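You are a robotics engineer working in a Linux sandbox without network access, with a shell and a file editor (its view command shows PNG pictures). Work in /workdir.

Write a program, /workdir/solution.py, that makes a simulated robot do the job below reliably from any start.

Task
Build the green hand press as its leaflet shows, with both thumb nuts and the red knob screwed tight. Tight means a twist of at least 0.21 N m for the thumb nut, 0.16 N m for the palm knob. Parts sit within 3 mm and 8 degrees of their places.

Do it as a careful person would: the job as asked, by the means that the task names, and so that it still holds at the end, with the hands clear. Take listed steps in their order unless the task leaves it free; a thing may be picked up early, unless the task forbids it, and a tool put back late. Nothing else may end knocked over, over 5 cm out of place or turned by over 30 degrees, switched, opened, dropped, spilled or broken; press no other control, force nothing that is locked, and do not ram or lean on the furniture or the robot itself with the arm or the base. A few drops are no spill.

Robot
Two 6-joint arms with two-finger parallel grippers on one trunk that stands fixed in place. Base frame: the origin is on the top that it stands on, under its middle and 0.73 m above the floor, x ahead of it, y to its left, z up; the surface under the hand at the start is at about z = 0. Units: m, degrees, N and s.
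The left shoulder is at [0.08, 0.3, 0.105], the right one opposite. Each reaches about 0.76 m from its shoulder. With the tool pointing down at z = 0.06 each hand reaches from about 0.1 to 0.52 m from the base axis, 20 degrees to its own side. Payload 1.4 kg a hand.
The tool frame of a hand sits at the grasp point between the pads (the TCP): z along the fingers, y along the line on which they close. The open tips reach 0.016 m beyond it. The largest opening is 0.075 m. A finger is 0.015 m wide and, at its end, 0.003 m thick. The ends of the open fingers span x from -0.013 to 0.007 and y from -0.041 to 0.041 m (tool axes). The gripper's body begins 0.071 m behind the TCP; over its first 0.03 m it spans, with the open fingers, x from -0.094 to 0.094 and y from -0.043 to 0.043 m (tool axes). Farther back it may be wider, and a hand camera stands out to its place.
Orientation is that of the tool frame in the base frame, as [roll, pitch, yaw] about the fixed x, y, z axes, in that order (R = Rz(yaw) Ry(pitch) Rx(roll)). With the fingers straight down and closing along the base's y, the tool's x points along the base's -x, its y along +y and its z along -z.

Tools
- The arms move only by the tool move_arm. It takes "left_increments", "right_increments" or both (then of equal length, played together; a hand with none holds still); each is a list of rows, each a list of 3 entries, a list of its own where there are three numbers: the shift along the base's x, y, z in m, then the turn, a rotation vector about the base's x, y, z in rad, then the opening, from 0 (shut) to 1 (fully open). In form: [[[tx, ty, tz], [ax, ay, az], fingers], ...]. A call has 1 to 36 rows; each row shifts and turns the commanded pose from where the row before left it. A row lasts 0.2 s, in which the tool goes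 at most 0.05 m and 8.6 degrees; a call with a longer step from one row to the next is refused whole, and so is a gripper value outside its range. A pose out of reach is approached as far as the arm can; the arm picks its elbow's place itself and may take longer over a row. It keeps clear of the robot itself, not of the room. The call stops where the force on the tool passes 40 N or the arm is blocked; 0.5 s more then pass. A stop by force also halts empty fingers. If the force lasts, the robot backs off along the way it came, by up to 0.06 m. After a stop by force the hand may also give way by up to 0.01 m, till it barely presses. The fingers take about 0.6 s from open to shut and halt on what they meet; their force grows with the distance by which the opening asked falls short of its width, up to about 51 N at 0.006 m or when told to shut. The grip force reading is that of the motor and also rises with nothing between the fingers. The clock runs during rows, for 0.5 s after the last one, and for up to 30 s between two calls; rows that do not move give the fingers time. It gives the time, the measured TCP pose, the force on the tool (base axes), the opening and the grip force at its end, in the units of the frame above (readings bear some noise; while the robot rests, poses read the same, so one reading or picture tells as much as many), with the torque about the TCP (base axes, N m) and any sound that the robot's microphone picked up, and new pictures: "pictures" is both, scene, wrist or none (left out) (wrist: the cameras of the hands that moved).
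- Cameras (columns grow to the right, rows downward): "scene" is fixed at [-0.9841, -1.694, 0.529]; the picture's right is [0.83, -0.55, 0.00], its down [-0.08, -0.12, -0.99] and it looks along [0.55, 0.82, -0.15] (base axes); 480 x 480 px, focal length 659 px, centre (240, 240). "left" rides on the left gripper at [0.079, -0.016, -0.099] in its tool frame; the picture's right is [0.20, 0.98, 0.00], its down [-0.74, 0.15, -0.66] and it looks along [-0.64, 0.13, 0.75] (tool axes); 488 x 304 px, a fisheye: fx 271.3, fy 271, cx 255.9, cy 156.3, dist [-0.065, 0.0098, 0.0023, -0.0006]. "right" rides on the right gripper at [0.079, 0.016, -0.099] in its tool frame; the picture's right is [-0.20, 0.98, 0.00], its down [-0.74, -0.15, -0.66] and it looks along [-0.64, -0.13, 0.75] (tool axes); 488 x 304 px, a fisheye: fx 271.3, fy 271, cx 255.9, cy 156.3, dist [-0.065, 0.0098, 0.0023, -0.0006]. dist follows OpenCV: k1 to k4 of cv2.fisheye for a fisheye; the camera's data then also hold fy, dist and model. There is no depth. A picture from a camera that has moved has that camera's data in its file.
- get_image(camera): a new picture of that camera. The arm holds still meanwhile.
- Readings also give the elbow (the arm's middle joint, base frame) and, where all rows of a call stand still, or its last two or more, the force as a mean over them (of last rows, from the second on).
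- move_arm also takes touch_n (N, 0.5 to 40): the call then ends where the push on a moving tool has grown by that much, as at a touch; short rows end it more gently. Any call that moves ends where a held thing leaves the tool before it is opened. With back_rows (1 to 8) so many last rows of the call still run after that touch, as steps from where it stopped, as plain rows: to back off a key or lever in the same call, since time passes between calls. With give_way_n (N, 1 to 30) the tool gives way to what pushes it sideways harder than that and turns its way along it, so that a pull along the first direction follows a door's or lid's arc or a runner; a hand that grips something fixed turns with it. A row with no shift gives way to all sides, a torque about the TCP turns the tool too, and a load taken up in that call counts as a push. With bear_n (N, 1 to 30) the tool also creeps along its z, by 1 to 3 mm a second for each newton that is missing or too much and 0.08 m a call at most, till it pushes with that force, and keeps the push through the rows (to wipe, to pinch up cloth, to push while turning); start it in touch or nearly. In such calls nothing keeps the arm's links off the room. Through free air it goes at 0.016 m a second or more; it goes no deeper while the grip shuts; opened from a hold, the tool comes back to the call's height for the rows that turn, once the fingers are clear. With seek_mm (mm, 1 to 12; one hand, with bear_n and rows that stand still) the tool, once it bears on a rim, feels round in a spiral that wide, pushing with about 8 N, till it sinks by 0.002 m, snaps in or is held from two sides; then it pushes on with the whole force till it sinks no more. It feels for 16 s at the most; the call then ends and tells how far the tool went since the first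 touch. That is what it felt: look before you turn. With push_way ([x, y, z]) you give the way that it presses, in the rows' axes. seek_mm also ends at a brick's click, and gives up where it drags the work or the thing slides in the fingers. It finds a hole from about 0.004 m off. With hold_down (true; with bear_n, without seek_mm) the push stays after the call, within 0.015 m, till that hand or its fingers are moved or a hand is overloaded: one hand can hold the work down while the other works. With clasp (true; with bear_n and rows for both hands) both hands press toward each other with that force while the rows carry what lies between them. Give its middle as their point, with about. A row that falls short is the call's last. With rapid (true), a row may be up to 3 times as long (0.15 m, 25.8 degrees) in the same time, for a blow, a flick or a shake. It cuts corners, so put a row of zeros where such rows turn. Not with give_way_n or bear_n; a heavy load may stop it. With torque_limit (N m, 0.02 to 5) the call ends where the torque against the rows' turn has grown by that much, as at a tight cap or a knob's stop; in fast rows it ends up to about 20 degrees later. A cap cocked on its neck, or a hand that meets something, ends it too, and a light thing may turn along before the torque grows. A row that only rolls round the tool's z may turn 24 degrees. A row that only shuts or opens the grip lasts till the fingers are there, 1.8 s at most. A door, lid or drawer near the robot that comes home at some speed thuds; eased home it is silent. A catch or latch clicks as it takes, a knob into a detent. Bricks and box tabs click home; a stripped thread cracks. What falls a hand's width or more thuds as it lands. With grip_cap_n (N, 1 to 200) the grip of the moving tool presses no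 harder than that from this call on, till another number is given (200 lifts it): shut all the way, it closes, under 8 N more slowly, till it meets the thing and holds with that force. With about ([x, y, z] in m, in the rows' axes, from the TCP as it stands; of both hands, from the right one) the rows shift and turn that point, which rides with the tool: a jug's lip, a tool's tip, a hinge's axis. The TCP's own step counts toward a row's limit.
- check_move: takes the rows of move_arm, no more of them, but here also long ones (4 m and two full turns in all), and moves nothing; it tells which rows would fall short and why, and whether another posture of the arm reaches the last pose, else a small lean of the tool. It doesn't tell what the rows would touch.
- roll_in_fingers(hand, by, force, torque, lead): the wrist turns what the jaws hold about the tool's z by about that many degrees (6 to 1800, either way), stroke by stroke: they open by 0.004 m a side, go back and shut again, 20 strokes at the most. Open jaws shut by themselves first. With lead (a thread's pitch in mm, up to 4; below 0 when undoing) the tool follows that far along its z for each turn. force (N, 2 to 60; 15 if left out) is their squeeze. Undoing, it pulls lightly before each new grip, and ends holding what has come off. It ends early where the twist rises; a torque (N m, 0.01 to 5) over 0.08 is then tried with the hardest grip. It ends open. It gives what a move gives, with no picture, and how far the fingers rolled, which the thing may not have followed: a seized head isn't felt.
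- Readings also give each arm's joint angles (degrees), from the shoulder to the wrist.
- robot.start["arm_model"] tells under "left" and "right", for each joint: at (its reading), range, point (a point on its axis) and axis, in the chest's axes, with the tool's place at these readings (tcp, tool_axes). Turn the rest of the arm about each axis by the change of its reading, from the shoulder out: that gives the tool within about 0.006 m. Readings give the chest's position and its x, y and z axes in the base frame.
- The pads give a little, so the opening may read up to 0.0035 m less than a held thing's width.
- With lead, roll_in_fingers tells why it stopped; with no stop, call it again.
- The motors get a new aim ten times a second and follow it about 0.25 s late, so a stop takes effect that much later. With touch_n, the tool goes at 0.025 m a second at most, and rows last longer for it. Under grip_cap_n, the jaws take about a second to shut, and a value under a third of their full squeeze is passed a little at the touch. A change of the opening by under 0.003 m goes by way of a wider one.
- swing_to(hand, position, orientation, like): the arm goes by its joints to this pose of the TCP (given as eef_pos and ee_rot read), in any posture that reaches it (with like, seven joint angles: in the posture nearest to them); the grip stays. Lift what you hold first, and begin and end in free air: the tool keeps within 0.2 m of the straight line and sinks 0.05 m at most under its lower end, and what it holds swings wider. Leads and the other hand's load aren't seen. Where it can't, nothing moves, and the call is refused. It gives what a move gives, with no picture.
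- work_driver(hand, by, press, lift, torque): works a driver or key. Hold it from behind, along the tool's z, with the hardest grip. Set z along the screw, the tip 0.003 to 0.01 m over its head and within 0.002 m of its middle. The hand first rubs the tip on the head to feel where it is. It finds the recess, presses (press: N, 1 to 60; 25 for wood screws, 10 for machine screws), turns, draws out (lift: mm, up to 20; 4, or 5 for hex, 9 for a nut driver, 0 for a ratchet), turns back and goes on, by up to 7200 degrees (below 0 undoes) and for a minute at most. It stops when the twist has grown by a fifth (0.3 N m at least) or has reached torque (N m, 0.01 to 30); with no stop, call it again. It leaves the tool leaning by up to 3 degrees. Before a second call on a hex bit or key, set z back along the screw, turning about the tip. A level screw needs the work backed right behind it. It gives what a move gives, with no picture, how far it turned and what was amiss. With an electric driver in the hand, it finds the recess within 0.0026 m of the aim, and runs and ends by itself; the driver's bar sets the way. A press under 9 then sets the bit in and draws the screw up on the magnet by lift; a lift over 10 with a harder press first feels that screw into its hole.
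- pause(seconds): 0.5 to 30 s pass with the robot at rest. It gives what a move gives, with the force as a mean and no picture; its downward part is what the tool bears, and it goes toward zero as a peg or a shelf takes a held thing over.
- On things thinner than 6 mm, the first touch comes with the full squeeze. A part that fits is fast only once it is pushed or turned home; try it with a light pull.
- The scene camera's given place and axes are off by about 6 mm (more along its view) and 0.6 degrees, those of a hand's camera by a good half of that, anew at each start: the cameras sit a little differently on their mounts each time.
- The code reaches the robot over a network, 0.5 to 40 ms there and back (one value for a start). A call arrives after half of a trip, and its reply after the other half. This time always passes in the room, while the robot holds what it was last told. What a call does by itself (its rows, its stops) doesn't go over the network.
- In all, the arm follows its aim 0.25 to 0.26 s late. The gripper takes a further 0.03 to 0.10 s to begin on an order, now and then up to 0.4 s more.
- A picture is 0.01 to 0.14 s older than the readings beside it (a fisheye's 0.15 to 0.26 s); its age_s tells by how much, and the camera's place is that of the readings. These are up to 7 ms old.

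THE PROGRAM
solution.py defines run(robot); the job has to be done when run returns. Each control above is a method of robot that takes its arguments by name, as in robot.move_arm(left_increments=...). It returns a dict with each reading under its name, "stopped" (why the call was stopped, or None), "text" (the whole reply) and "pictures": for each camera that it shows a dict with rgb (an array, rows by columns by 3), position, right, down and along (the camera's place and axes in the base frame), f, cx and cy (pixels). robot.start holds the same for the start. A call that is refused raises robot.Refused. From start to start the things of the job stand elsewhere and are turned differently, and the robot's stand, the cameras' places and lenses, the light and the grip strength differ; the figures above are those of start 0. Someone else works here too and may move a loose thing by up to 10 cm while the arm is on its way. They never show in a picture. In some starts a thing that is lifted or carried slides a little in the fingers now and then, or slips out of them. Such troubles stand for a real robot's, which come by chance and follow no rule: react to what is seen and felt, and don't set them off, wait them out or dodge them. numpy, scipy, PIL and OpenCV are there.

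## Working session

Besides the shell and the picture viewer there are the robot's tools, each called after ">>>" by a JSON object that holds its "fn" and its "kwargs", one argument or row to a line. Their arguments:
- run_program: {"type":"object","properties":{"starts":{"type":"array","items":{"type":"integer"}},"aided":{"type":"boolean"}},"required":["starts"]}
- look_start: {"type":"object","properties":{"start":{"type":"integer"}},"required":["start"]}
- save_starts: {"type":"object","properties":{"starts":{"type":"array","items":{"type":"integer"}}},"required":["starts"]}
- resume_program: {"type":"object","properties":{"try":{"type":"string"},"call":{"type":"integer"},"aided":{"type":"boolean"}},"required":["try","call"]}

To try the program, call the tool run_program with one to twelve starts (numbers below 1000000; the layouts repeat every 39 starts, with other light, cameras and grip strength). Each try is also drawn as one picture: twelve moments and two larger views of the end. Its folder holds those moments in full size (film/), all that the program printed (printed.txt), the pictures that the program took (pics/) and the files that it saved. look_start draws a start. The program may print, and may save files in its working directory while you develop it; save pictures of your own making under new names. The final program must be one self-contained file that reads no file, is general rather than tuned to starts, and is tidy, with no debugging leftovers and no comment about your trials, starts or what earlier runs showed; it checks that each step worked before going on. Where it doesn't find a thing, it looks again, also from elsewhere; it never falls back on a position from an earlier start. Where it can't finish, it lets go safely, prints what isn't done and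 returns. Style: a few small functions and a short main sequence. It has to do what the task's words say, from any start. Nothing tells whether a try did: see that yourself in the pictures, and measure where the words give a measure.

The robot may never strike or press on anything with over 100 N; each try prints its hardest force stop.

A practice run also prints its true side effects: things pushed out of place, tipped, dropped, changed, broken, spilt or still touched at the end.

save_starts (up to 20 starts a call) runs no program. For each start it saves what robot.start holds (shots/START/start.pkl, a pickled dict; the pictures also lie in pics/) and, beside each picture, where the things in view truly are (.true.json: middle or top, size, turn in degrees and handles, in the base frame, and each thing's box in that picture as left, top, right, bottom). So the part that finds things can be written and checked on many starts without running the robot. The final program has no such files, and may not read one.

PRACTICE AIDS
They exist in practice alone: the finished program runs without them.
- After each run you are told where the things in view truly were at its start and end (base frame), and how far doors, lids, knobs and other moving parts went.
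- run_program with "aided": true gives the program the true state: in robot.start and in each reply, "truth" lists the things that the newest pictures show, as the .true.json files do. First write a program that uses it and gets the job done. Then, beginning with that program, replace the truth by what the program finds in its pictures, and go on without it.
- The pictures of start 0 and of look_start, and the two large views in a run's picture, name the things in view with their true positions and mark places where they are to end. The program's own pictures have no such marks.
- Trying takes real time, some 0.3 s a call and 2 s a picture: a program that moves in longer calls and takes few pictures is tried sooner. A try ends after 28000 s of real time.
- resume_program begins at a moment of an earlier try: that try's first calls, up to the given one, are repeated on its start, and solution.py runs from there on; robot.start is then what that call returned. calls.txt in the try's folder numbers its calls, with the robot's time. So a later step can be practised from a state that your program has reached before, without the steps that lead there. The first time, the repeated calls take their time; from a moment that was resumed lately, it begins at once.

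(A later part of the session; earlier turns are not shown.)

```bash
cd /workdir; ls; wc -l src/* dev/*; cat build.sh
```

```text
__pycache__
a.py
build.sh
cal1.py
cal2.py
cal3.py
cal4.py
cal5.py
col.py
core.py
det1.py
det2.py
dev
dev_head.py
dv.py
dv2.py
ef.py
far.py
fb2.py
fb3.py
fing2.py
fingers.py
fitbase.py
kin.py
lag.py
lay.py
mont.py
parts.py
pics
runs
shots
show.py
solution.py
src
start0
surv0.py
t1.py
tmp
tr.py
tri.py
v1.py
  132 src/10_geom.py
   90 src/20_kin.py
  181 src/30_view.py
  170 src/40_parts.py
   44 src/45_room.py
  157 src/50_arm.py
   76 src/60_plan.py
   94 src/70_look.py
  124 src/80_work.py
   63 dev/log.py
   10 dev/m1.py
   11 dev/survey.py
 1152 total
#!/bin/bash
# build.sh [dev main]  -> solution.py ; core.py = importable core
cd /workdir
cat src/[1-8]*.py > core.py
if [ -n "$1" ]; then cat core.py dev/log.py $1 > solution.py; else cat core.py src/9*.py > solution.py; fi
python3 -m py_compile solution.py
```

```bash
cd /workdir; cat src/10_geom.py src/20_kin.py src/30_view.py
```

```text
"""Builds the hand press with the left hand, guided by its camera.

Lengths are in mm and angles in rad; poses are 4 x 4 matrices.
"""
from contextlib import suppress
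from copy import copy
from dataclasses import dataclass
from functools import cached_property
from itertools import product

import cv2
import numpy as np
from numpy.linalg import inv, norm
from scipy.ndimage import distance_transform_edt, map_coordinates
from scipy.optimize import least_squares
from scipy.spatial.transform import Rotation

DEG = np.pi / 180
DICE = np.random.default_rng(0)


class Trouble(Exception):
    """A step did not work."""


# ---------------------------------------------------------------- poses and solids

def frame(R=np.eye(3), p=(0, 0, 0)):
    M = np.zeros(np.broadcast_shapes(np.shape(R)[:-2], np.shape(p)[:-1]) + (4, 4))
    M[..., :3, :3], M[..., :3, 3], M[..., 3, 3] = R, p, 1
    return M


def turn(w):
    return Rotation.from_rotvec(np.reshape(w, (-1, 3))).as_matrix().reshape(np.shape(w)[:-1] + (3, 3))


def turn_of(M):
    return Rotation.from_matrix(M[..., :3, :3].reshape(-1, 3, 3)).as_rotvec().reshape(M.shape[:-2] + (3,))


def twist(x):
    return frame(turn(x[..., 3:]), x[..., :3])


def untwist(M):
    return np.concatenate([M[..., :3, 3], turn_of(M)], -1)


def at(x=0, y=0, z=0, yaw=0):
    return frame(turn([0, 0, yaw]), (x, y, z))


def apply(M, points):
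    return points @ np.swapaxes(M[..., :3, :3], -1, -2) + M[..., None, :3, 3]


def unit(v):
    return v / (norm(v, axis=-1, keepdims=True) + 1e-12)


def nearest_turn(pose, like, freely):
    """The pose, turned about its upright axis in a way that doesn't matter, as near as can be to another."""
    x, y, _ = pose[:3, :3].T @ like[:3, 0]
    return pose @ at(yaw=np.arctan2(y, x) if freely else np.pi * (x < 0))


def pointing(yaw, pitch=0, roll=0):
    """Tool axes: fingers down, camera looking along yaw, tips swung that way by pitch."""
    return Rotation.from_euler('ZYX', [yaw, -pitch, roll]).as_matrix() @ np.diag([-1., 1, -1])


class Solid:
    """A convex body lofted through rings of corners, lowest first; one ring alone is a rim."""

    def __init__(self, rings, tint=(0, 0, 0)):
        V = np.array(rings, float)
        W = np.roll(V, -1, 1)
        up = np.broadcast_to([0, 0, 1.], V[:1].shape)
        side = unit(np.cross(W[1:] - V[:-1], V[1:] - W[:-1]))
        faces = np.concatenate([-up if len(V) > 1 else up, side, up])

        def join(*arrays):
            return np.concatenate([a.reshape(-1, 3) for a in arrays])
        self.tint, self.rim, self.corners = tint, len(V) == 1, join(V)
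        self.starts, self.ends = join(V, V[:-1]), join(W, V[1:])
        self.beside = join(faces[:-1], np.roll(side, 1, 1)), join(faces[1:], side)
        self.sharp = ((self.beside[0] * self.beside[1]).sum(1) < 0.6) | self.rim
        self.normals = join(side, -up[:, 0], up[:, 0])
        self.offsets = (self.normals * join(V[:-1], V[0, 0], V[-1, 0])).sum(1)

    def hides(self, points, eye, margin):
        if self.rim:
            return np.zeros(len(points), bool)
        f = points @ self.normals.T - self.offsets - margin
        g = eye @ self.normals.T - self.offsets - margin
        with np.errstate(all='ignore'):
            t = f / (f - g)
        enters = np.where(f > 0, np.where(g > 0, 2, t), 0).max(1)
        leaves = np.where((g > 0) & (f <= 0), t, 1).min(1)
        return enters < leaves


def rod(x, y, profile, tint=(0, 0, 0), sides=24):
    """profile: (height, radius) pairs."""
    a = np.arange(sides) * 2 * np.pi / sides
    return Solid([np.c_[x + r * np.cos(a), y + r * np.sin(a), z + 0 * a] for z, r in profile], tint)


def box(a, b, profile, tint=(0, 0, 0)):
    """Half sizes a and b; profile: (height, inset) pairs."""
    return Solid([[(i * (a - c), j * (b - c), z) for i, j in ((1, 1), (-1, 1), (-1, -1), (1, -1))]
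                  for z, c in profile], tint)


def slab(x0, x1, y0, y1, z0, z1):
    return Solid([[(x1, y1, z), (x0, y1, z), (x0, y0, z), (x1, y0, z)] for z in (z0, z1)])


def distance(bodies, points, far=90):
    """How far each point is from the nearest of the (solids, pose) bodies, up to far."""
    flat = points.reshape(-1, 3)
    nearest = np.full(len(flat), float(far))
    for solids, pose in bodies:
        corners = apply(pose, np.concatenate([s.corners for s in solids]))
        near = ((flat > corners.min(0) - far) & (flat < corners.max(0) + far)).all(1)
        local = apply(inv(pose), flat[near])
        for s in solids:
            if not s.rim and near.any():
                nearest[near] = np.minimum(nearest[near], (s.normals @ local.T - s.offsets[:, None]).max(0))
    return nearest.reshape(points.shape[:-1])


# ---------------------------------------------------------------- the arm's geometry

class Chain:
    """Kinematics of one arm; joint angles may come in batches."""

    def __init__(self, start, side):
        model = start['arm_model'][side]
        live = [i for i, axis in enumerate(model['axis']) if any(axis)]
        chest = frame(np.transpose(start['chest axes']), np.multiply(start['chest position'], 1000))
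        self.points = apply(chest, np.array(model['point'])[live] * 1000)
        axes = unit(np.array(model['axis'])[live])
        sense = np.sign(axes.sum(1))                    # the two arms count some joints in opposite ways
        self.axes = axes * sense[:, None] @ chest[:3, :3].T
        self.live, self.scale = live, sense * DEG
        self.home = self.posture(model['at'])
        self.low, self.high = np.sort(np.array(model['range'])[live].T * self.scale, axis=0)
        self.home_tool = chest @ frame(np.transpose(model['tool_axes']), np.multiply(model['tcp'], 1000))

    def posture(self, degrees):
        return np.array(degrees)[self.live] * self.scale

    def corrected(self, offsets, shift):
        """The chain of an arm whose joints are off by offsets, and whose tool at home is off by shift."""
        true = copy(self)
        true.home = self.home - offsets
        shift = shift + (self.home_tool - true.tool(self.home))[:3, 3]
        true.points, true.home_tool = self.points + shift, at(*shift) @ self.home_tool
        return true

    def links(self, q):
        """Joint points, joint axes and the tool's pose."""
        M, points, axes = np.eye(4), [], []
        for k, (p, a) in enumerate(zip(self.points, self.axes)):
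            R = turn(a * (q[..., k, None] - self.home[k]))
            M = M @ frame(R, p - R @ p)
            points.append(M[..., :3, :3] @ p + M[..., :3, 3])
            axes.append(M[..., :3, :3] @ a)
        return np.stack(points, -2), np.stack(axes, -2), M @ self.home_tool

    def tool(self, q):
        return self.links(q)[2]

    def guess(self, goal):
        """A posture from which solve converges."""
        x, y = np.moveaxis(goal[..., :2, 3] - self.points[0, :2], -1, 0)
        q = np.broadcast_to(self.home, x.shape + (6,)).copy()
        q[..., 0] = np.arctan2(y, x)
        heading = np.arctan2(-goal[..., 0, 1], goal[..., 1, 1])
        q[..., 5] = (heading - q[..., 0] + np.pi) % (2 * np.pi) - np.pi
        return q

    def solve(self, goal, q, low, high, tip=np.zeros(3)):
        """Joint angles for a tool pose, and the angle and length by which they miss it.

        At a joint's limit the tool leans, and the tip (in tool axes) keeps its place.
        """
        for _ in range(12):
            q = np.clip(q, low, high)
            points, axes, tool = self.links(q)
            here = tool[..., :3, :3] @ tip + tool[..., :3, 3]
            miss = np.concatenate([goal[..., :3, :3] @ tip + goal[..., :3, 3] - here,
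                                   20 * turn_of(goal @ inv(tool))], -1)
            J = np.concatenate([np.cross(axes, here[..., None, :] - points), 20 * axes], -1)
            step = np.linalg.solve(J @ np.swapaxes(J, -1, -2) + 0.1 * np.eye(6), J @ miss[..., None])[..., 0]
            J = J * ~(((q >= high) & (step > 0)) | ((q <= low) & (step < 0)))[..., None]
            step = np.linalg.solve(J @ np.swapaxes(J, -1, -2) + 0.1 * np.eye(6), J @ miss[..., None])[..., 0]
            q = q + step / np.maximum(1, abs(step).max(-1, keepdims=True) / 0.4)
        return np.clip(q, low, high), norm(miss[..., 3:], axis=-1) / 20, norm(miss[..., :3], axis=-1)


def hand_balls(gap, side):
    """Balls (x, y, z, radius) that cover the hand, in tool axes."""
    finger = [(14.3, 1.7, (5.5, 0.5, -5)), (5, 3, (4, -4, -12)), (-6, 4, (3, -5, -13, -21)), (-18, 5.5, (2, -9, -20, -31)),
              (-32, 8.5, (-1, -14, -27, -40)), (-53, 12, (-4, -24, -44, -64, -80))]
    balls = [(x, s * (gap / 2 + r), z, r) for z, r, xs in finger for x in xs for s in (1, -1)]
    balls += [(x, y, -76, 16) for x in (-6, -30, -54, -78) for y in (-30, -10, 10, 30)]
    balls += [(-44, 0, z, 31) for z in (-110, -145, -180)]
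    y = -16 if side == 'left' else 16
    balls += [(-15 + 100 * t, y * t, -115 + 10 * t, 8) for t in (.15, .3, .45, .6, .75)] + [(85, y, -105, 18)]
    return np.array(balls, float)


def arm_balls(points, axes):
    """Centres and radii of balls that cover the upper arm, the forearm and the wrist."""
    t = np.linspace(0, 1, 6)[:, None]
    shoulder, elbow, wrist, cross = (points[..., k, None, :] for k in (1, 2, 3, 4))
    centres = [shoulder + t * (elbow - shoulder), elbow + t[1:] * (wrist - elbow), cross + 18 * axes[..., 4, None, :]]
    return np.concatenate(centres, -2), np.array([48, 46, 36, 36, 48, 54, 44, 36, 36, 36, 44, 44.])


# ---------------------------------------------------------------- pictures and model fitting

FINGER = [(-42, -55, 2.4, 18.8), (-11.5, -29.5, 0.6, 7.2), (16, -5.4, -0.3, 2.3)]   # z, back edge, inner and outer face


def fingers(gap, sections=FINGER):
    def ring(side, z, back, inner, outer):
        y0, y1 = sorted((side * (gap / 2 + inner), side * (gap / 2 + outer)))
        return [(7.3, y1, z), (back, y1, z), (back, y0, z), (7.3, y0, z)]
    return [Solid([ring(side, *c) for c in sections], (-.4, -.4, -.4)) for side in (1, -1)]


def palm(gap):
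    return fingers(gap, [(-66, -75, 2.8, 25), FINGER[0]]) + [slab(-94, 9, -50, 50, -90, -57)]


class Lens:
    def __init__(self, picture):
        self.focal, self.centre = np.array([picture['f'], picture['fy']]), np.array([picture['cx'], picture['cy']])
        self.bend, self.size = np.array(picture['dist'], float), np.array(picture['rgb'].shape[1::-1])

    def project(self, points):
        r = np.hypot(points[..., 0], points[..., 1])
        t = np.minimum(np.arctan2(r, points[..., 2]), 1.5)
        scale = t * np.polyval(np.r_[self.bend[::-1], 1], t * t) / np.maximum(r, 1e-9)
        return self.centre + self.focal * scale[..., None] * points[..., :2]

    def shows(self, pixels, border=4):
        return ((pixels > border) & (pixels < self.size - 1 - border)).all(-1)


def camera_pose(picture):
    axes = Rotation.from_matrix(np.transpose([picture['right'], picture['down'], picture['along']]))
    return frame(axes.as_matrix(), np.multiply(picture['position'], 1000))


class View:
    """One picture of a hand camera, with the joint readings that go with it."""

    def __init__(self, arm, picture):
        self.arm, self.lens, self.rgb, self.gap = arm, Lens(picture), picture['rgb'], arm.gap
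        self.image = cv2.GaussianBlur(self.rgb.astype(np.float32), (0, 0), 0.6)
        self.q = arm.posture_for(camera_pose(picture) @ inv(arm.given_mount))
        self.fitted = [part.body for part in arm.room.built[1:]]

    @property
    def tool(self):
        return self.arm.chain.tool(self.q)

    @property
    def pose(self):
        return self.tool @ self.arm.mount

    @property
    def hand(self):
        return fingers(self.gap, FINGER[::2]) + palm(self.gap), self.tool

    def pixels(self, points):
        return self.lens.project(apply(inv(self.pose), points))

    def mask(self, bodies):
        """The pixels that the bodies cover."""
        mask = np.zeros(self.rgb.shape[:2], np.uint8)
        for solids, pose in bodies:
            for s in solids:
                along = np.linspace(s.starts, s.ends, 5).reshape(-1, 3)
                cv2.fillConvexPoly(mask, cv2.convexHull(np.int32(self.pixels(apply(pose, along)))), 1)
        return mask

    @cached_property
    def colours(self):
        """A mask for each colour, told by how its hue differs from the table's; and one of usable pixels."""
        logs = np.log(cv2.GaussianBlur(self.image, (0, 0), 0.7) + 4)
        red, warm = np.moveaxis(-np.diff(logs) - self.arm.table_hue, -1, 0)
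        yellow = warm - 1.35 * red
        usable = cv2.dilate(self.mask([self.hand] + self.fitted) | (self.image.max(2) < 3), np.ones((9, 9), np.uint8)) == 0
        wood = np.float32((yellow > -0.14) & (yellow < 0.07) & (abs(warm) < 0.15) & usable)
        light = logs[..., 1] - (cv2.blur(logs[..., 1] * wood, (61, 61)) + 1e-3 * np.median(logs[..., 1])) / (
            cv2.blur(wood, (61, 61)) + 1e-3)
        grey = (abs(yellow) < 0.15) & (warm > -0.45) & (warm < -0.15)
        coils = cv2.morphologyEx(np.uint8((warm < -0.38) & (yellow < 0.2)), cv2.MORPH_CLOSE, np.ones((5, 5), np.uint8)) > 0
        return dict(usable=usable, table=(wood > 0) & ~coils & (light > -0.6) & (light < 0.4), blue=coils,
                    yellow=(abs(red) < 0.26) & (yellow > np.where(light > 0.5, 0.12, 0.35)),
                    green=(red < -0.3) & (yellow > 0.3), red=(red > 0.35) & (warm < 0.12),
                    steel=grey & (light > -0.1), black=grey & (light < -0.1))


def visible_edges(lens, solids, M, covers):
    """Points on the edges that a camera sees of solids at M (camera axes), about one to three pixels."""
    eye, found = inv(M)[:3, 3], []
    for s in solids:
        facing = [((eye - s.starts) * n).sum(1) > 0 for n in s.beside]
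        rim = facing[0] != facing[1]
        k = np.nonzero(rim | (facing[0] & s.sharp))[0]
        length = norm(lens.project(apply(M, s.starts[k])) - lens.project(apply(M, s.ends[k])), axis=1) / 3
        count = np.maximum(length, 1).astype(int)
        k, n = np.repeat(k, count), np.repeat(count, count)
        share = (np.arange(len(k)) - np.repeat(np.cumsum(count) - count, count) + 0.5) / n
        way = s.ends[k] - s.starts[k]
        found.append((s.starts[k] + way * share[:, None], unit(way), s.beside[0][k] + s.beside[1][k],
                      rim[k, None] * np.array(s.tint), np.minimum(np.repeat(length, count) / n, 1)))
    edges = [np.concatenate(column) for column in zip(*found)]
    seen = lens.shows(lens.project(apply(M, edges[0])))
    for others, N, margin in [(solids, M, -0.15)] + covers:
        points, eye = apply(inv(N) @ M, edges[0]), inv(N)[:3, 3]
        for s in others:
            seen &= ~s.hides(points, eye, margin)
    return [column[seen] for column in edges]


def match_edges(view, edges, M, reach):
    """Finds each edge point in the picture, within reach pixels: its pixel, its normal and a weight."""
    points, ways, outward, tints, weights = edges
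    here, ahead, outside = (view.lens.project(apply(M, points + d)) for d in (0, 0.1 * ways, 0.1 * outward))
    along = unit(ahead - here)
    across = np.c_[-along[:, 1], along[:, 0]]
    across *= np.where(((outside - here) * across).sum(1) < 0, -1, 1)[:, None]
    steps = np.arange(-reach - 1.5, reach + 1.51, 0.5)
    lines = here[:, None] + across[:, None] * steps[:, None]
    profile = sum(cv2.remap(view.image, np.float32(lines + a * along[:, None]), None, cv2.INTER_CUBIC,
                            borderMode=cv2.BORDER_REPLICATE) for a in (-1, 0, 1)) / 3
    slope, steps = norm(profile[:, 2:] - profile[:, :-2], axis=2), steps[2:-2]
    before, middle, after = slope[:, :-2], slope[:, 1:-1], slope[:, 2:]
    hue = (np.log(np.maximum(profile, 0) + 8) * tints[:, None]).sum(2)
    leaves_hue = np.clip((hue[:, :-4] - hue[:, 4:]) / 0.1, 0.15, 1)
    score = ((middle >= before) & (middle >= after)) * leaves_hue * np.sqrt(middle) * np.exp(-0.85 * (steps / reach) ** 2)
    best = np.arange(len(points)), score.argmax(1)
    before, middle, after = before[best], middle[best], after[best]
    shift = steps[best[1]] + 0.25 * (before - after) / np.minimum(before - 2 * middle + after, -1e-6)
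    return here + across * shift[:, None], across, (score[best] > 0) * np.clip((middle - 2) / 10, 0, 1) * weights


@dataclass
class Fit:
    view: View
    M: np.ndarray           # the body in camera axes
    firmness: np.ndarray    # how firmly the edges fix each of the six ways it can move
    quality: float          # the share of its visible edges that lie on edges of the picture
    size: float             # how many edge points were visible

    @property
    def pose(self):
        return self.view.pose @ self.M


def fit(view, solids, pose, spread, covers=(), tries=3):
    """Lays the solids' edges on the picture, starting from a pose known to within spread (own axes)."""
    camera = inv(view.pose)
    covers = [(others, camera @ N, 1.5) for others, N in covers]
    expected, prior, rng = camera @ pose, np.diag(1 / np.square(spread)), np.random.default_rng(0)

    def settle(M, reaches):
        for reach in reaches:
            edges = visible_edges(view.lens, solids, M, covers)
            if len(edges[0]) < 10:
                return Fit(view, expected, np.zeros((6, 6)), 0, 0)
            points, (targets, across, weights) = edges[0], match_edges(view, edges, M, reach)
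            for _ in range(4):
                here = view.lens.project(apply(M, points))
                miss = ((here - targets) * across).sum(1)
                g = ((view.lens.project(apply(M, points + 0.01 * np.eye(3)[:, None])) - here) * across).sum(2).T / 0.01
                J, w = np.c_[g, np.cross(points, g)], weights / (1 + (5 * miss / reach) ** 2) ** 1.5
                H = J.T @ (J * w[:, None])
                M = M @ twist(-np.linalg.solve(H + prior, J.T @ (w * miss) + prior @ untwist(inv(expected) @ M)))
        return Fit(view, M, H, (weights * (abs(miss) < 0.7)).sum() / edges[4].sum(), edges[4].sum())

    best = settle(expected, (8, 6, 4, 3, 2, 2))
    for k in range(tries):
        jolt = rng.normal(size=6) * np.minimum(spread, [2, 2, 2, .015, .015, .015])
        other = settle(best.M @ twist(jolt), (5, 3, 2, 2)) if k else settle(expected, (3, 2, 2, 2))
        best = max(best, other, key=lambda f: f.quality)
    return best



def fit_fingers(view):
    def attempt(pose, tries=0):
        return fit(view, fingers(view.gap), pose, [4, 4, 4, .01, .01, .01], [(palm(view.gap), pose)], tries)
    starts = [view.tool @ at(*shift) for shift in product((-3.5, 3.5), repeat=3)]
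    return attempt(max(map(attempt, starts), key=lambda f: f.quality).pose, tries=4)
```

```bash
cd /workdir; cat src/40_parts.py src/45_room.py
```

```text
# ---------------------------------------------------------------- the kit

TINTS = dict(green=(-1, 1, 0), yellow=(0, 1, -1), blue=(-1, 0, 1), red=(1, -1, 0), black=(-1, 0, .5), steel=(0, 0, 0))


@dataclass(eq=False)
class Kind:
    """A sort of part. Its origin is the middle of its underside, and its length runs along x."""
    name: str
    colour: str
    level: float        # the height at which its outline shows from above
    width: float        # across the fingers
    pinch: float        # the height at which the fingertips hold it
    solids: list
    round: bool = False

    def __post_init__(self):
        self.solids[0].tint = TINTS[self.colour]
        self.points = np.concatenate([np.linspace(s.starts, s.ends, 1 if len(s.corners) > 16 else 9).reshape(-1, 3)[::3]
                                      for s in self.solids if not s.rim])
        self.hover = self.points[:, 2].max() - self.pinch + 38      # how far over its grip the hand stops to look


def rims(z, *holes):
    return [rod(x, 0, [(z, r)]) for x, r in holes]


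BASE = Kind('base', 'green', 17, 0, 0,
            [box(79.6, 39.5, [(0, 1.7), (1.7, 0), (16.7, 0), (18.4, 1.7)])]
            + [rod(x, y, [(18.4, 5.3), (20.85, 5.3)], (1, -1, 0), 6) for x in (-68, 68) for y in (-30.1, 30.1)]
            + [rod(x, 0, [(18.4, 3), (23, 3), (29, 1.8)]) for x in (-25, 25)]
            + [rod(x, 0, [(18.4, 7), (94.6, 7), (96, 5.6)]) for x in (-55, 55)]
            + [rod(x, 0, [(96, 3.85), (119.6, 3.85), (121, 2.45)]) for x in (-55, 55)])
DIE = Kind('die', 'yellow', 14, 36, 10.5, [box(34, 18, [(0, 0), (16, 0)])] + rims(16, (-25, 3.4), (25, 3.4)))
SPRING = Kind('spring', 'blue', 25, 19, 41, [rod(0, 0, [(0, 9.4), (50, 9.4)])] + rims(50, (0, 7.5)), True)
RAM = Kind('ram', 'steel', 24, 12, 34,
           [box(70, 16, [(10, 0), (24, 0)]), box(24, 14, [(0, 0), (10, 0)]), rod(0, 0, [(24, 6), (76.5, 6), (77.5, 5)]),
            rod(0, 0, [(77.5, 3.87), (88, 3.87), (89, 2.9)])] + rims(24, (-55, 7.35), (55, 7.35)))
COLLAR = Kind('collar', 'yellow', 10, 24, 8, [rod(0, 0, [(0, 12), (12, 12)])] + rims(12, (0, 7.6)), True)
BRIDGE = Kind('bridge', 'green', 11, 28, 8, [box(70, 14, [(0, 0), (12, 0)])] + rims(12, (-55, 4.5), (0, 6.75), (55, 4.5)))
NUT = Kind('thumb nut', 'black', 10, 28, 8.5, [rod(0, 0, [(0, 13.8), (14, 13.8)])] + rims(14, (0, 4.3)), True)
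KNOB = Kind('knob', 'red', 20, 39, 9,
            [rod(0, 0, [(12, 19.5), (24, 19.5), (27, 16), (29, 8)]), rod(0, 0, [(0, 12), (12, 12)])], True)


@dataclass(eq=False)
class Step:
    kind: Kind
    x: float            # its place along the base
    z: float            # the height of its underside when it is home
    entry: float        # the height of its underside where it first meets a pin
    twist: float = 0    # N m, for a part that is screwed on


LEAFLET = [Step(DIE, 0, 18.4, 29), Step(SPRING, -55, 18.4, 121), Step(SPRING, 55, 18.4, 121), Step(RAM, 0, 58, 111),
           Step(COLLAR, -55, 82, 121), Step(COLLAR, 55, 82, 121), Step(BRIDGE, 0, 96, 147),
           Step(NUT, -55, 108, 121, 0.21), Step(NUT, 55, 108, 121, 0.21), Step(KNOB, 0, 136, 147, 0.16)]


@dataclass(eq=False)
class Part:
    kind: Kind
    pose: np.ndarray

    @property
    def body(self):
        return self.kind.solids, self.pose


# ---------------------------------------------------------------- finding things on the table

TABLE = np.array([(-20, -320), (740, 900)])     # the corners of the region that is searched
CELL = 2.5


def grid(corners, z, cell=CELL):
    x, y = np.meshgrid(*(np.arange(a, b, cell) for a, b in np.transpose(corners)), indexing='ij')
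    return np.stack([x, y, z + 0 * x], -1)


def from_above(views, points, *colours):
    """For each colour, the share of the views that show it at each point; and how well the point is seen."""
    counts = 0
    for view in views:
        masks, pixels = view.colours, np.float32(view.pixels(points))
        layers = np.float32(np.stack([masks[c] & masks['usable'] for c in ('usable',) + colours], -1))
        sharpness = (300 / norm(points - view.pose[:3, 3], axis=-1, keepdims=True)) ** 3
        counts = counts + cv2.remap(layers, pixels, None, cv2.INTER_LINEAR) * sharpness
    return *np.moveaxis(counts[..., 1:] / (counts[..., :1] + 1e-6), -1, 0), counts[..., 0]


def stencils(kind, pose, eye):
    """The cells that the part's body covers as seen from the eye, and a band round them."""
    def cells(solid):
        rays = apply(pose, solid.corners) - eye
        return (eye + rays * (kind.level - eye[2]) / rays[:, 2:])[:, 1::-1] / CELL

    def draw(solid, value):
        cv2.fillConvexPoly(body, cv2.convexHull(np.int32((cells(solid) + size) * 16)), value, shift=4)
    size = int(abs(cells(kind.solids[0])).max()) + 6
    body = np.zeros((2 * size + 1, 2 * size + 1), np.uint8)
    draw(kind.solids[0], 1)
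    away = cv2.distanceTransform(1 - body, cv2.DIST_L2, 5) * CELL
    core, band = cv2.distanceTransform(body, cv2.DIST_L2, 5) > 1, (away > 3) & (away < 11)
    for solid in kind.solids:
        if solid.rim and kind is not SPRING:
            draw(solid, 0)
    core = core & (body > 0)
    return np.float32(core / core.sum()), np.float32(band / band.sum())


def candidates(kind, views, corners=TABLE, least=0.5):
    """Places where something of the kind's colour and outline lies on bare table: (score, pose), best first."""
    points = grid(corners, kind.level)
    own, bare, seen = from_above(views, points, kind.colour, 'table')
    evidence = np.float32([2 * own - 1, bare - own]) * (seen > 0.02)
    eye = views[0].pose[:3, 3] - [*np.mean(corners, 0), 0] if len(views) == 1 else np.array([0, 0, 1e6])

    def score(yaw):
        inside, outside = (cv2.filter2D(e, -1, stencil, borderType=cv2.BORDER_CONSTANT).clip(0)
                           for e, stencil in zip(evidence, stencils(kind, at(yaw=yaw), eye)))
        return np.sqrt(inside * outside)
    yaws = [0] if kind.round else np.arange(0, 180, 5) * DEG
    scores = np.array([score(yaw) for yaw in yaws])
    best, found = scores.max(0), []
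    while best.max() > least:
        i, j = np.unravel_index(best.argmax(), best.shape)
        found.append((best[i, j], at(*points[i, j, :2], 0, yaws[scores[:, i, j].argmax()])))
        best[distance([(kind.solids[:1], found[-1][1])], points) < 15] = 0
    return found


def table_hue(view):
    """The logarithms of red over green and green over blue, for the table that fills the top of the view."""
    hues = -np.diff(np.log(view.image[:120] + 4)).reshape(-1, 2)
    return np.median(hues[(hues > 0.12).all(1)], axis=0)


# ---------------------------------------------------------------- calibration

def calibrate(arm, finger_fits, base_fits, first, doubt):
    """Sets the arm's joint offsets and its camera's mount so that the fits agree.

    Returns the base's pose, which was first taken to be as given, to within doubt.
    """
    def scales(fits, jitter):
        spreads = [inv(f.firmness + 1e-3 * np.eye(6)) + np.diag(np.square(jitter)) for f in fits]
        return inv(np.linalg.cholesky(spreads)), inv([f.M for f in fits])

    hand_scales, hands = scales(finger_fits, [.2, .2, .2, .003, .003, .003])
    base_scales, bases = scales(base_fits, [.8, .8, .8, .004, .004, .004])
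    postures = np.array([f.view.q for f in base_fits])
    spread = np.r_[np.array([.7, 1, 1, 3, 3, 3]) * DEG, [3] * 3, [3.5] * 3, [0.5 * DEG] * 3, doubt, doubt, doubt / 200]

    def unpack(x):
        offsets, shift, mount, (dx, dy, yaw) = np.split(x * spread, [6, 9, 15])
        base = at(*first[:2, 3] + [dx, dy], 0, np.arctan2(first[1, 0], first[0, 0]) + yaw)
        return arm.as_read.corrected(offsets, shift), arm.given_mount @ twist(mount), base

    def misses(x):
        chain, mount, base = unpack(x)
        return np.r_[x, (hand_scales @ untwist(hands @ inv(mount))[..., None]).ravel(),
                     (base_scales @ untwist(bases @ inv(chain.tool(postures) @ mount) @ base)[..., None]).ravel()]

    x = least_squares(misses, 0 * spread, loss='soft_l1').x
    arm.chain, arm.mount, base = unpack(least_squares(misses, x, loss='cauchy', f_scale=2).x)
    return base


# ---------------------------------------------------------------- the space round the robot

class Room:
    """The parts that have been found, and what else stands on the table."""
    CELL = 5
    STAND = [rod(0, 0, [(0, 42), (700, 42)], sides=12)] + [rod(60, y, [(0, 45), (100, 45)], sides=12) for y in (-300, 300)]

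    def __init__(self):
        self.arms, self.built, self.loose = [], [], []
        self.floor = 120    # the hands stay over this height till the parts are known
        self.cells = grid(TABLE, 0, self.CELL)
        x, y = self.cells[..., 0], self.cells[..., 1]
        self.bare = np.zeros(x.shape, bool)
        self.keep_off((x < 440) & (y > -100) & (y < 400))

    def keep_off(self, free):
        """Takes whatever is not free table for an obstacle: the side wall, leaning leaflets, or things that stand about."""
        x, y = self.cells[..., 0], self.cells[..., 1]
        self.wall = np.quantile(np.where(free, y, 0).max(1)[(x[:, 0] > 100) & (x[:, 0] < 420)], 0.7)
        self.free = free = free | (x < 150) | (y > self.wall - 15)
        depth = x - np.maximum.accumulate(np.where(free, x, 0), axis=0)
        table_behind = np.logical_or.accumulate(free[::-1], axis=0)[::-1]
        heights = np.where(free, -1, np.where(table_behind, 70, np.minimum(20 + 1.4 * depth, 280)))
        self.field = np.float32(distance_transform_edt(np.arange(0, 380, self.CELL) > heights[..., None]) * self.CELL)

    def chart(self, views):
        for view in views:
            table = cv2.morphologyEx(np.uint8(view.colours['table']), cv2.MORPH_OPEN, np.ones((5, 5), np.uint8))
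            self.bare |= (cv2.remap(table, np.float32(view.pixels(self.cells)), None, cv2.INTER_NEAREST) > 0) & (
                norm(self.cells - view.pose[:3, 3], axis=-1) < 600)
        for part in self.built[:1] + self.loose:
            self.bare |= distance([part.body], self.cells + [0, 0, part.kind.level]) < 14
        specks = np.ones((3, 3), np.uint8)
        self.keep_off(cv2.morphologyEx(np.uint8(self.bare), cv2.MORPH_CLOSE, specks) > 0)

    def distance(self, points, arm, without=None):
        """How far each point is from anything but the table, this arm and the given part."""
        bodies = [part.body for part in self.built + self.loose if part is not without]
        bodies += [(other.outline(), np.eye(4)) for other in self.arms if other is not arm] + [(self.STAND, np.eye(4))]
        index = np.moveaxis(points - self.cells[0, 0], -1, 0) / self.CELL
        return np.min([distance(bodies, points), self.wall - points[..., 1],
                       map_coordinates(self.field, index, order=1, mode='nearest') - self.CELL], axis=0)
```

```bash
cd /workdir; cat src/50_arm.py src/60_plan.py
```

```text
# ---------------------------------------------------------------- moving an arm

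TUCKED = np.array([0, -30, 105, 70, 90, 0]) * DEG    # high over the table
SPARE_TRAVEL = np.array([3, 3, 6, 0.4, 5, 2]) * DEG  # kept from the joints' limits
LAG = np.array([.13, .25, .25, .25, .45, .6]) * DEG  # by which friction makes a joint trail its aim
PINCH = np.array([-1, 0, 10.])                       # between the fingertips, in tool axes


def joint_line(a, b):
    return np.linspace(a, b, int(abs(b - a).max() / (1.5 * DEG)) + 2)


class Arm:
    """One arm. Postures are joint angles as read; poses are true ones, once the arm is calibrated."""

    def __init__(self, robot, side, room):
        self.robot, self.side, self.room = robot, side, room
        self.chain = self.as_read = Chain(robot.start, side)
        self.limits = self.chain.low + SPARE_TRAVEL, self.chain.high - SPARE_TRAVEL
        self.aim, self.lag = self.note(robot.start), np.zeros(6)
        self.mount = self.given_mount = inv(self.aim) @ camera_pose(robot.start['pictures'][side])
        self.opening, self.load = 75., None
        self.view = View(self, robot.start['pictures'][side])
        self.table_hue = table_hue(self.view)
        room.arms.append(self)

    @property
    def tool(self):
        return self.chain.tool(self.q)

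    def posture_for(self, pose):
        return self.as_read.solve(pose, self.q, self.chain.low - 0.1, self.chain.high + 0.1)[0]

    def note(self, reply):
        """Takes in a reply; returns the tool's pose as read."""
        axes = Rotation.from_euler('xyz', reply[self.side + '_ee_rot'], degrees=True).as_matrix()
        pose = frame(axes, np.multiply(reply[self.side + '_eef_pos'], 1000))
        self.q = self.chain.posture(reply[self.side + '_joint angles'])
        self.q = self.posture_for(pose)         # the pose is read more finely than the joints
        self.gap, self.force = reply[self.side + '_finger_gap'] * 1000, np.array(reply[self.side + '_force'])
        return pose

    def look(self):
        self.note(self.robot.pause(seconds=0.5))
        self.view = View(self, self.robot.get_image(camera=self.side)['pictures'][self.side])
        return self.view

    def solve(self, goal, q=None, tip=PINCH):
        q = self.chain.guess(goal) if q is None else np.broadcast_to(q, goal.shape[:-2] + (6,))
        return self.chain.solve(goal, q, *self.limits, tip)

    def outline(self):
        """Boxes round the hand and the limbs, for the other arm to keep clear of."""
        points, axes, tool = self.chain.links(self.q)
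        hand = hand_balls(self.gap, self.side)
        limbs, radii = arm_balls(points, axes)
        groups = (apply(tool, hand[:, :3]), hand[:, 3:]), (limbs[:6], radii[:6, None]), (limbs[6:], radii[6:, None])
        return [slab(*np.c_[(c - r).min(0), (c + r).max(0)].ravel()) for c, r in groups]

    def clearance(self, q, gap=None, without=None, floor=None):
        """The least room round the arm in posture q. Without a floor, the load is left out and the fingers may touch down."""
        points, axes, tool = self.chain.links(q)
        hand = hand_balls(self.opening if gap is None else gap, self.side)
        if self.load and floor is not None:
            load = apply(self.load.pose, self.load.kind.points)
            hand = np.r_[hand, np.c_[load, np.ones(len(load))]]
        centres, (limbs, radii) = apply(tool, hand[:, :3]), arm_balls(points, axes)
        balls = np.concatenate([centres, limbs[..., 2:, :]], -2)
        room = self.room.distance(balls, self, without) - np.r_[hand[:, 3], radii[2:]]
        own = norm(centres[..., None, :] - limbs[..., None, :8, :], axis=-1) - hand[:, 3:] - radii[:8]
        low = centres[..., 2] - hand[:, 3] - (-15 * (hand[:, 2] > -30) if floor is None else floor)
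        return np.min([room.min(-1), own.min((-1, -2)), low.min(-1)], axis=0)

    def follow(self, path, stride=35, nudge=False, **options):
        """Moves along a path of postures; returns why it stopped early, or None.

        A nudge keeps the lead that the aim now has over the tool, to bear a load or a push.
        """
        poses = self.chain.tool(path)
        steps = np.maximum(norm(np.diff(poses[:, :3, 3], axis=0), axis=1),
                           340 * norm(turn_of(poses[1:] @ inv(poses[:-1])), axis=1))
        way = np.r_[0, np.cumsum(steps + 1e-6)]
        marks = np.linspace(0, way[-1], int(way[-1] / stride) + 2)
        path = np.transpose([np.interp(marks, way, joint) for joint in path.T])
        lead = self.posture_for(self.aim) - self.q - self.lag if nudge else 0
        lags = LAG * np.clip(np.diff(path, axis=0) / (0.04 * DEG), -1, 1)
        aims, self.lag = self.as_read.tool(np.clip(path[1:] + lags + lead, self.chain.low, self.chain.high)), lags[-1]
        for i in range(0, len(aims), 30):
            stop = self.send([*aims[i:i + 30], *[aims[-1]] * 3 * (i + 30 >= len(aims))], **options)
            if stop:
                return stop

    def send(self, aims, **options):
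        rows = []
        for aim in aims:
            rows.append([((aim - self.aim)[:3, 3] / 1000).tolist(), turn_of(aim @ inv(self.aim)).tolist(), self.opening / 75])
            self.aim = aim
        reply = self.robot.move_arm(**{self.side + '_increments': rows}, pictures='none', **options)
        reached = self.note(reply)
        stop = reply['stopped'] or next((key for key in reply if 'out of reach' in key), None)
        if stop:
            self.aim, self.lag = reached, np.zeros(6)
        return stop

    def straight(self, goal, tip=PINCH, **options):
        """Moves the tool along a line."""
        here, t = self.tool, np.linspace(0, 1, 25)[:, None]
        axes = turn(t * turn_of(goal @ inv(here))) @ here[:3, :3]
        tips = (1 - t) * apply(here, tip[None]) + t * apply(goal, tip[None])
        return self.follow(self.solve(frame(axes, tips - axes @ tip), self.q, tip)[0], **options)

    def grip(self, opening, **options):
        self.opening = opening
        self.send([self.aim] * 2, **options)

    def tucked(self, q):
        return TUCKED + [q[0], 0, 0, 0, 0, q[5]]

    def settle(self, goal, tip=PINCH, **options):
        """Moves the tool along a line, and then makes up for the lag of its joints."""
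        for _ in range(5):
            stop = self.straight(goal, tip, nudge=True, **options)
            if stop or norm(apply(self.tool, tip[None]) - apply(goal, tip[None])) < 0.35:
                return stop

    def route(self, goal, widening):
        """Postures that lead to the goal through free air. The room asked for widens away from tight ends."""
        ends = np.array([self.q, goal])
        tight = self.clearance(ends, floor=self.room.floor) - 1.5

        def free(a, b):
            path = joint_line(a, b)
            need = (tight + widening * abs(path[:, None] - ends).max(-1) / DEG).min(1).clip(max=18)
            return (self.clearance(path, floor=self.room.floor) > need).all()

        def exits(q):
            ways = [q + u * (self.tucked(q) - q + DICE.normal(0, 15 * DEG, 6) * (k % 2))
                    for k, u in enumerate(np.linspace(0.05, 1, 24))]
            return [q] + [w for w in np.clip(ways, *self.limits) if free(q, w)]

        if free(*ends):
            return ends
        routes = [(self.q, a, b, goal) for a, b in product(exits(self.q), exits(goal))]
        routes.sort(key=lambda r: norm(np.diff(r, axis=0) * [1, 1, 1, .6, .5, .3], axis=1).sum())
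        return next((r for r in routes[::max(1, len(routes) // 80)] if free(r[1], r[2])), None)

    def travel(self, goal):
        route = next((r for r in (self.route(goal, w) for w in (0.7, 0.2, 0)) if r is not None), None)
        if route is None:
            raise Trouble('there is no free way for the arm')
        for a, b in zip(route, route[1:]):
            stop = abs(b - a).max() > 1e-6 and self.follow(joint_line(a, b))
            if stop:
                raise Trouble(f'the arm was stopped on its way: {stop}')


# ---------------------------------------------------------------- choosing how to hold things

SPARE = 6       # how far each open finger stands from the part


def holds(kind):
    """Poses of the tool on a part, in the part's axes, and how much each is disliked."""
    yaws = np.arange(0, 180, 15) if kind is RAM else [0]
    shifts = {DIE: (-16, -8, 0, 8, 16), BRIDGE: (-20, 0, 20)}.get(kind, [0])
    poses, dislike = [], []
    for yaw, pitch, shift in product(yaws, np.arange(-30, 46, 5), shifts):
        axes = pointing(yaw * DEG, pitch * DEG)
        lowest = (([(7.3, 0, 16), (-5.4, 0, 16), (-29.5, 0, -11.5)] - PINCH) @ axes[2]).min()
        pinch = shift, 0, max(kind.pinch, 24 * (kind is RAM) + 1.8 - lowest)
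        poses.append(frame(axes, pinch - axes @ PINCH))
        dislike.append(0.1 * abs(pitch) + 0.1 * max(-pitch, 0) + 0.15 * abs(shift))
    return np.array(poses), np.array(dislike)


def turned(pose, freely):
    """The poses that differ from this one by a turn about its upright axis that doesn't matter."""
    return np.array([pose @ at(yaw=yaw * DEG) for yaw in range(0, 360, 10 if freely else 180)])


def rate(arm, kind, poses, grips, rise, without=None):
    """The room to spare for each grip on a part at each pose and on the way up from there; and the postures up there."""
    goals = poses @ grips[:, None]
    q, lean, miss = arm.solve(goals)
    within = (lean < 3 * DEG) & (miss < 1)
    spare = np.full(within.shape, -50.)
    spare[within] = 12 - 3 * lean[within] / DEG - 0.3 * (abs(q[within, 5]) / DEG - 95).clip(0)
    for height in np.linspace(0, rise, 4) if within.any() else ():
        q[within], lean, miss = arm.solve(at(z=height) @ goals[within], q[within])
        room = arm.clearance(q[within], kind.width + 2 * SPARE, without)
        spare[within] = np.min([spare[within], room, 12 - lean / DEG - 3 * miss], axis=0)
    return spare, q


def rise_of(step):
    """How far above its home a part is first held."""
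    return max(step.entry, 111) + 12 - step.z


def seat_of(step, base):
    return base @ at(step.x, 0, step.z)


def rate_seat(arm, step, grips):
    seats = turned(seat_of(step, arm.room.built[0].pose) @ at(z=4), step.kind.round)
    return rate(arm, step.kind, seats, grips, rise_of(step) - 4)


def free_spot(arm, part):
    """The place within easy reach that is farthest from other things."""
    points = arm.room.cells[::3, ::3] + [0, 0, 12]
    reach = norm((points - arm.chain.points[0])[..., :2], axis=-1)
    room = arm.room.distance(points, arm, part) - 0.1 * abs(reach - 330) - 1e3 * (points[..., 0] < 170)
    return at(*points[np.unravel_index(room.argmax(), room.shape)][:2])


def choose_grip(arm, part, step):
    """The best grip on the part: its merit, the grip, the posture above it, and whether it also serves for the step."""
    kind, (grips, dislike) = part.kind, holds(part.kind)
    poses = turned(part.pose, kind.round)
    here, postures = rate(arm, kind, poses, grips, kind.hover, part)
    there = rate_seat(arm, step, grips)[0].max(1)
    if step.twist:
        there[dislike > 0] = -50
    direct = np.minimum(here, there[:, None]).max() > min(there.max() - 1.5, 3)
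    if not direct:
        there = rate(arm, kind, turned(free_spot(arm, part), True), grips, kind.hover, part)[0].max(1)
    merit = np.minimum(here, there[:, None]) + 0.1 * (here + there[:, None]) - 0.5 * dislike[:, None]
    i, j = np.unravel_index((merit - 0.5 * abs(postures[..., 5])).argmax(), merit.shape)
    return min(here[i, j], there[i]), inv(part.pose) @ poses[j] @ grips[i], postures[i, j], direct
```

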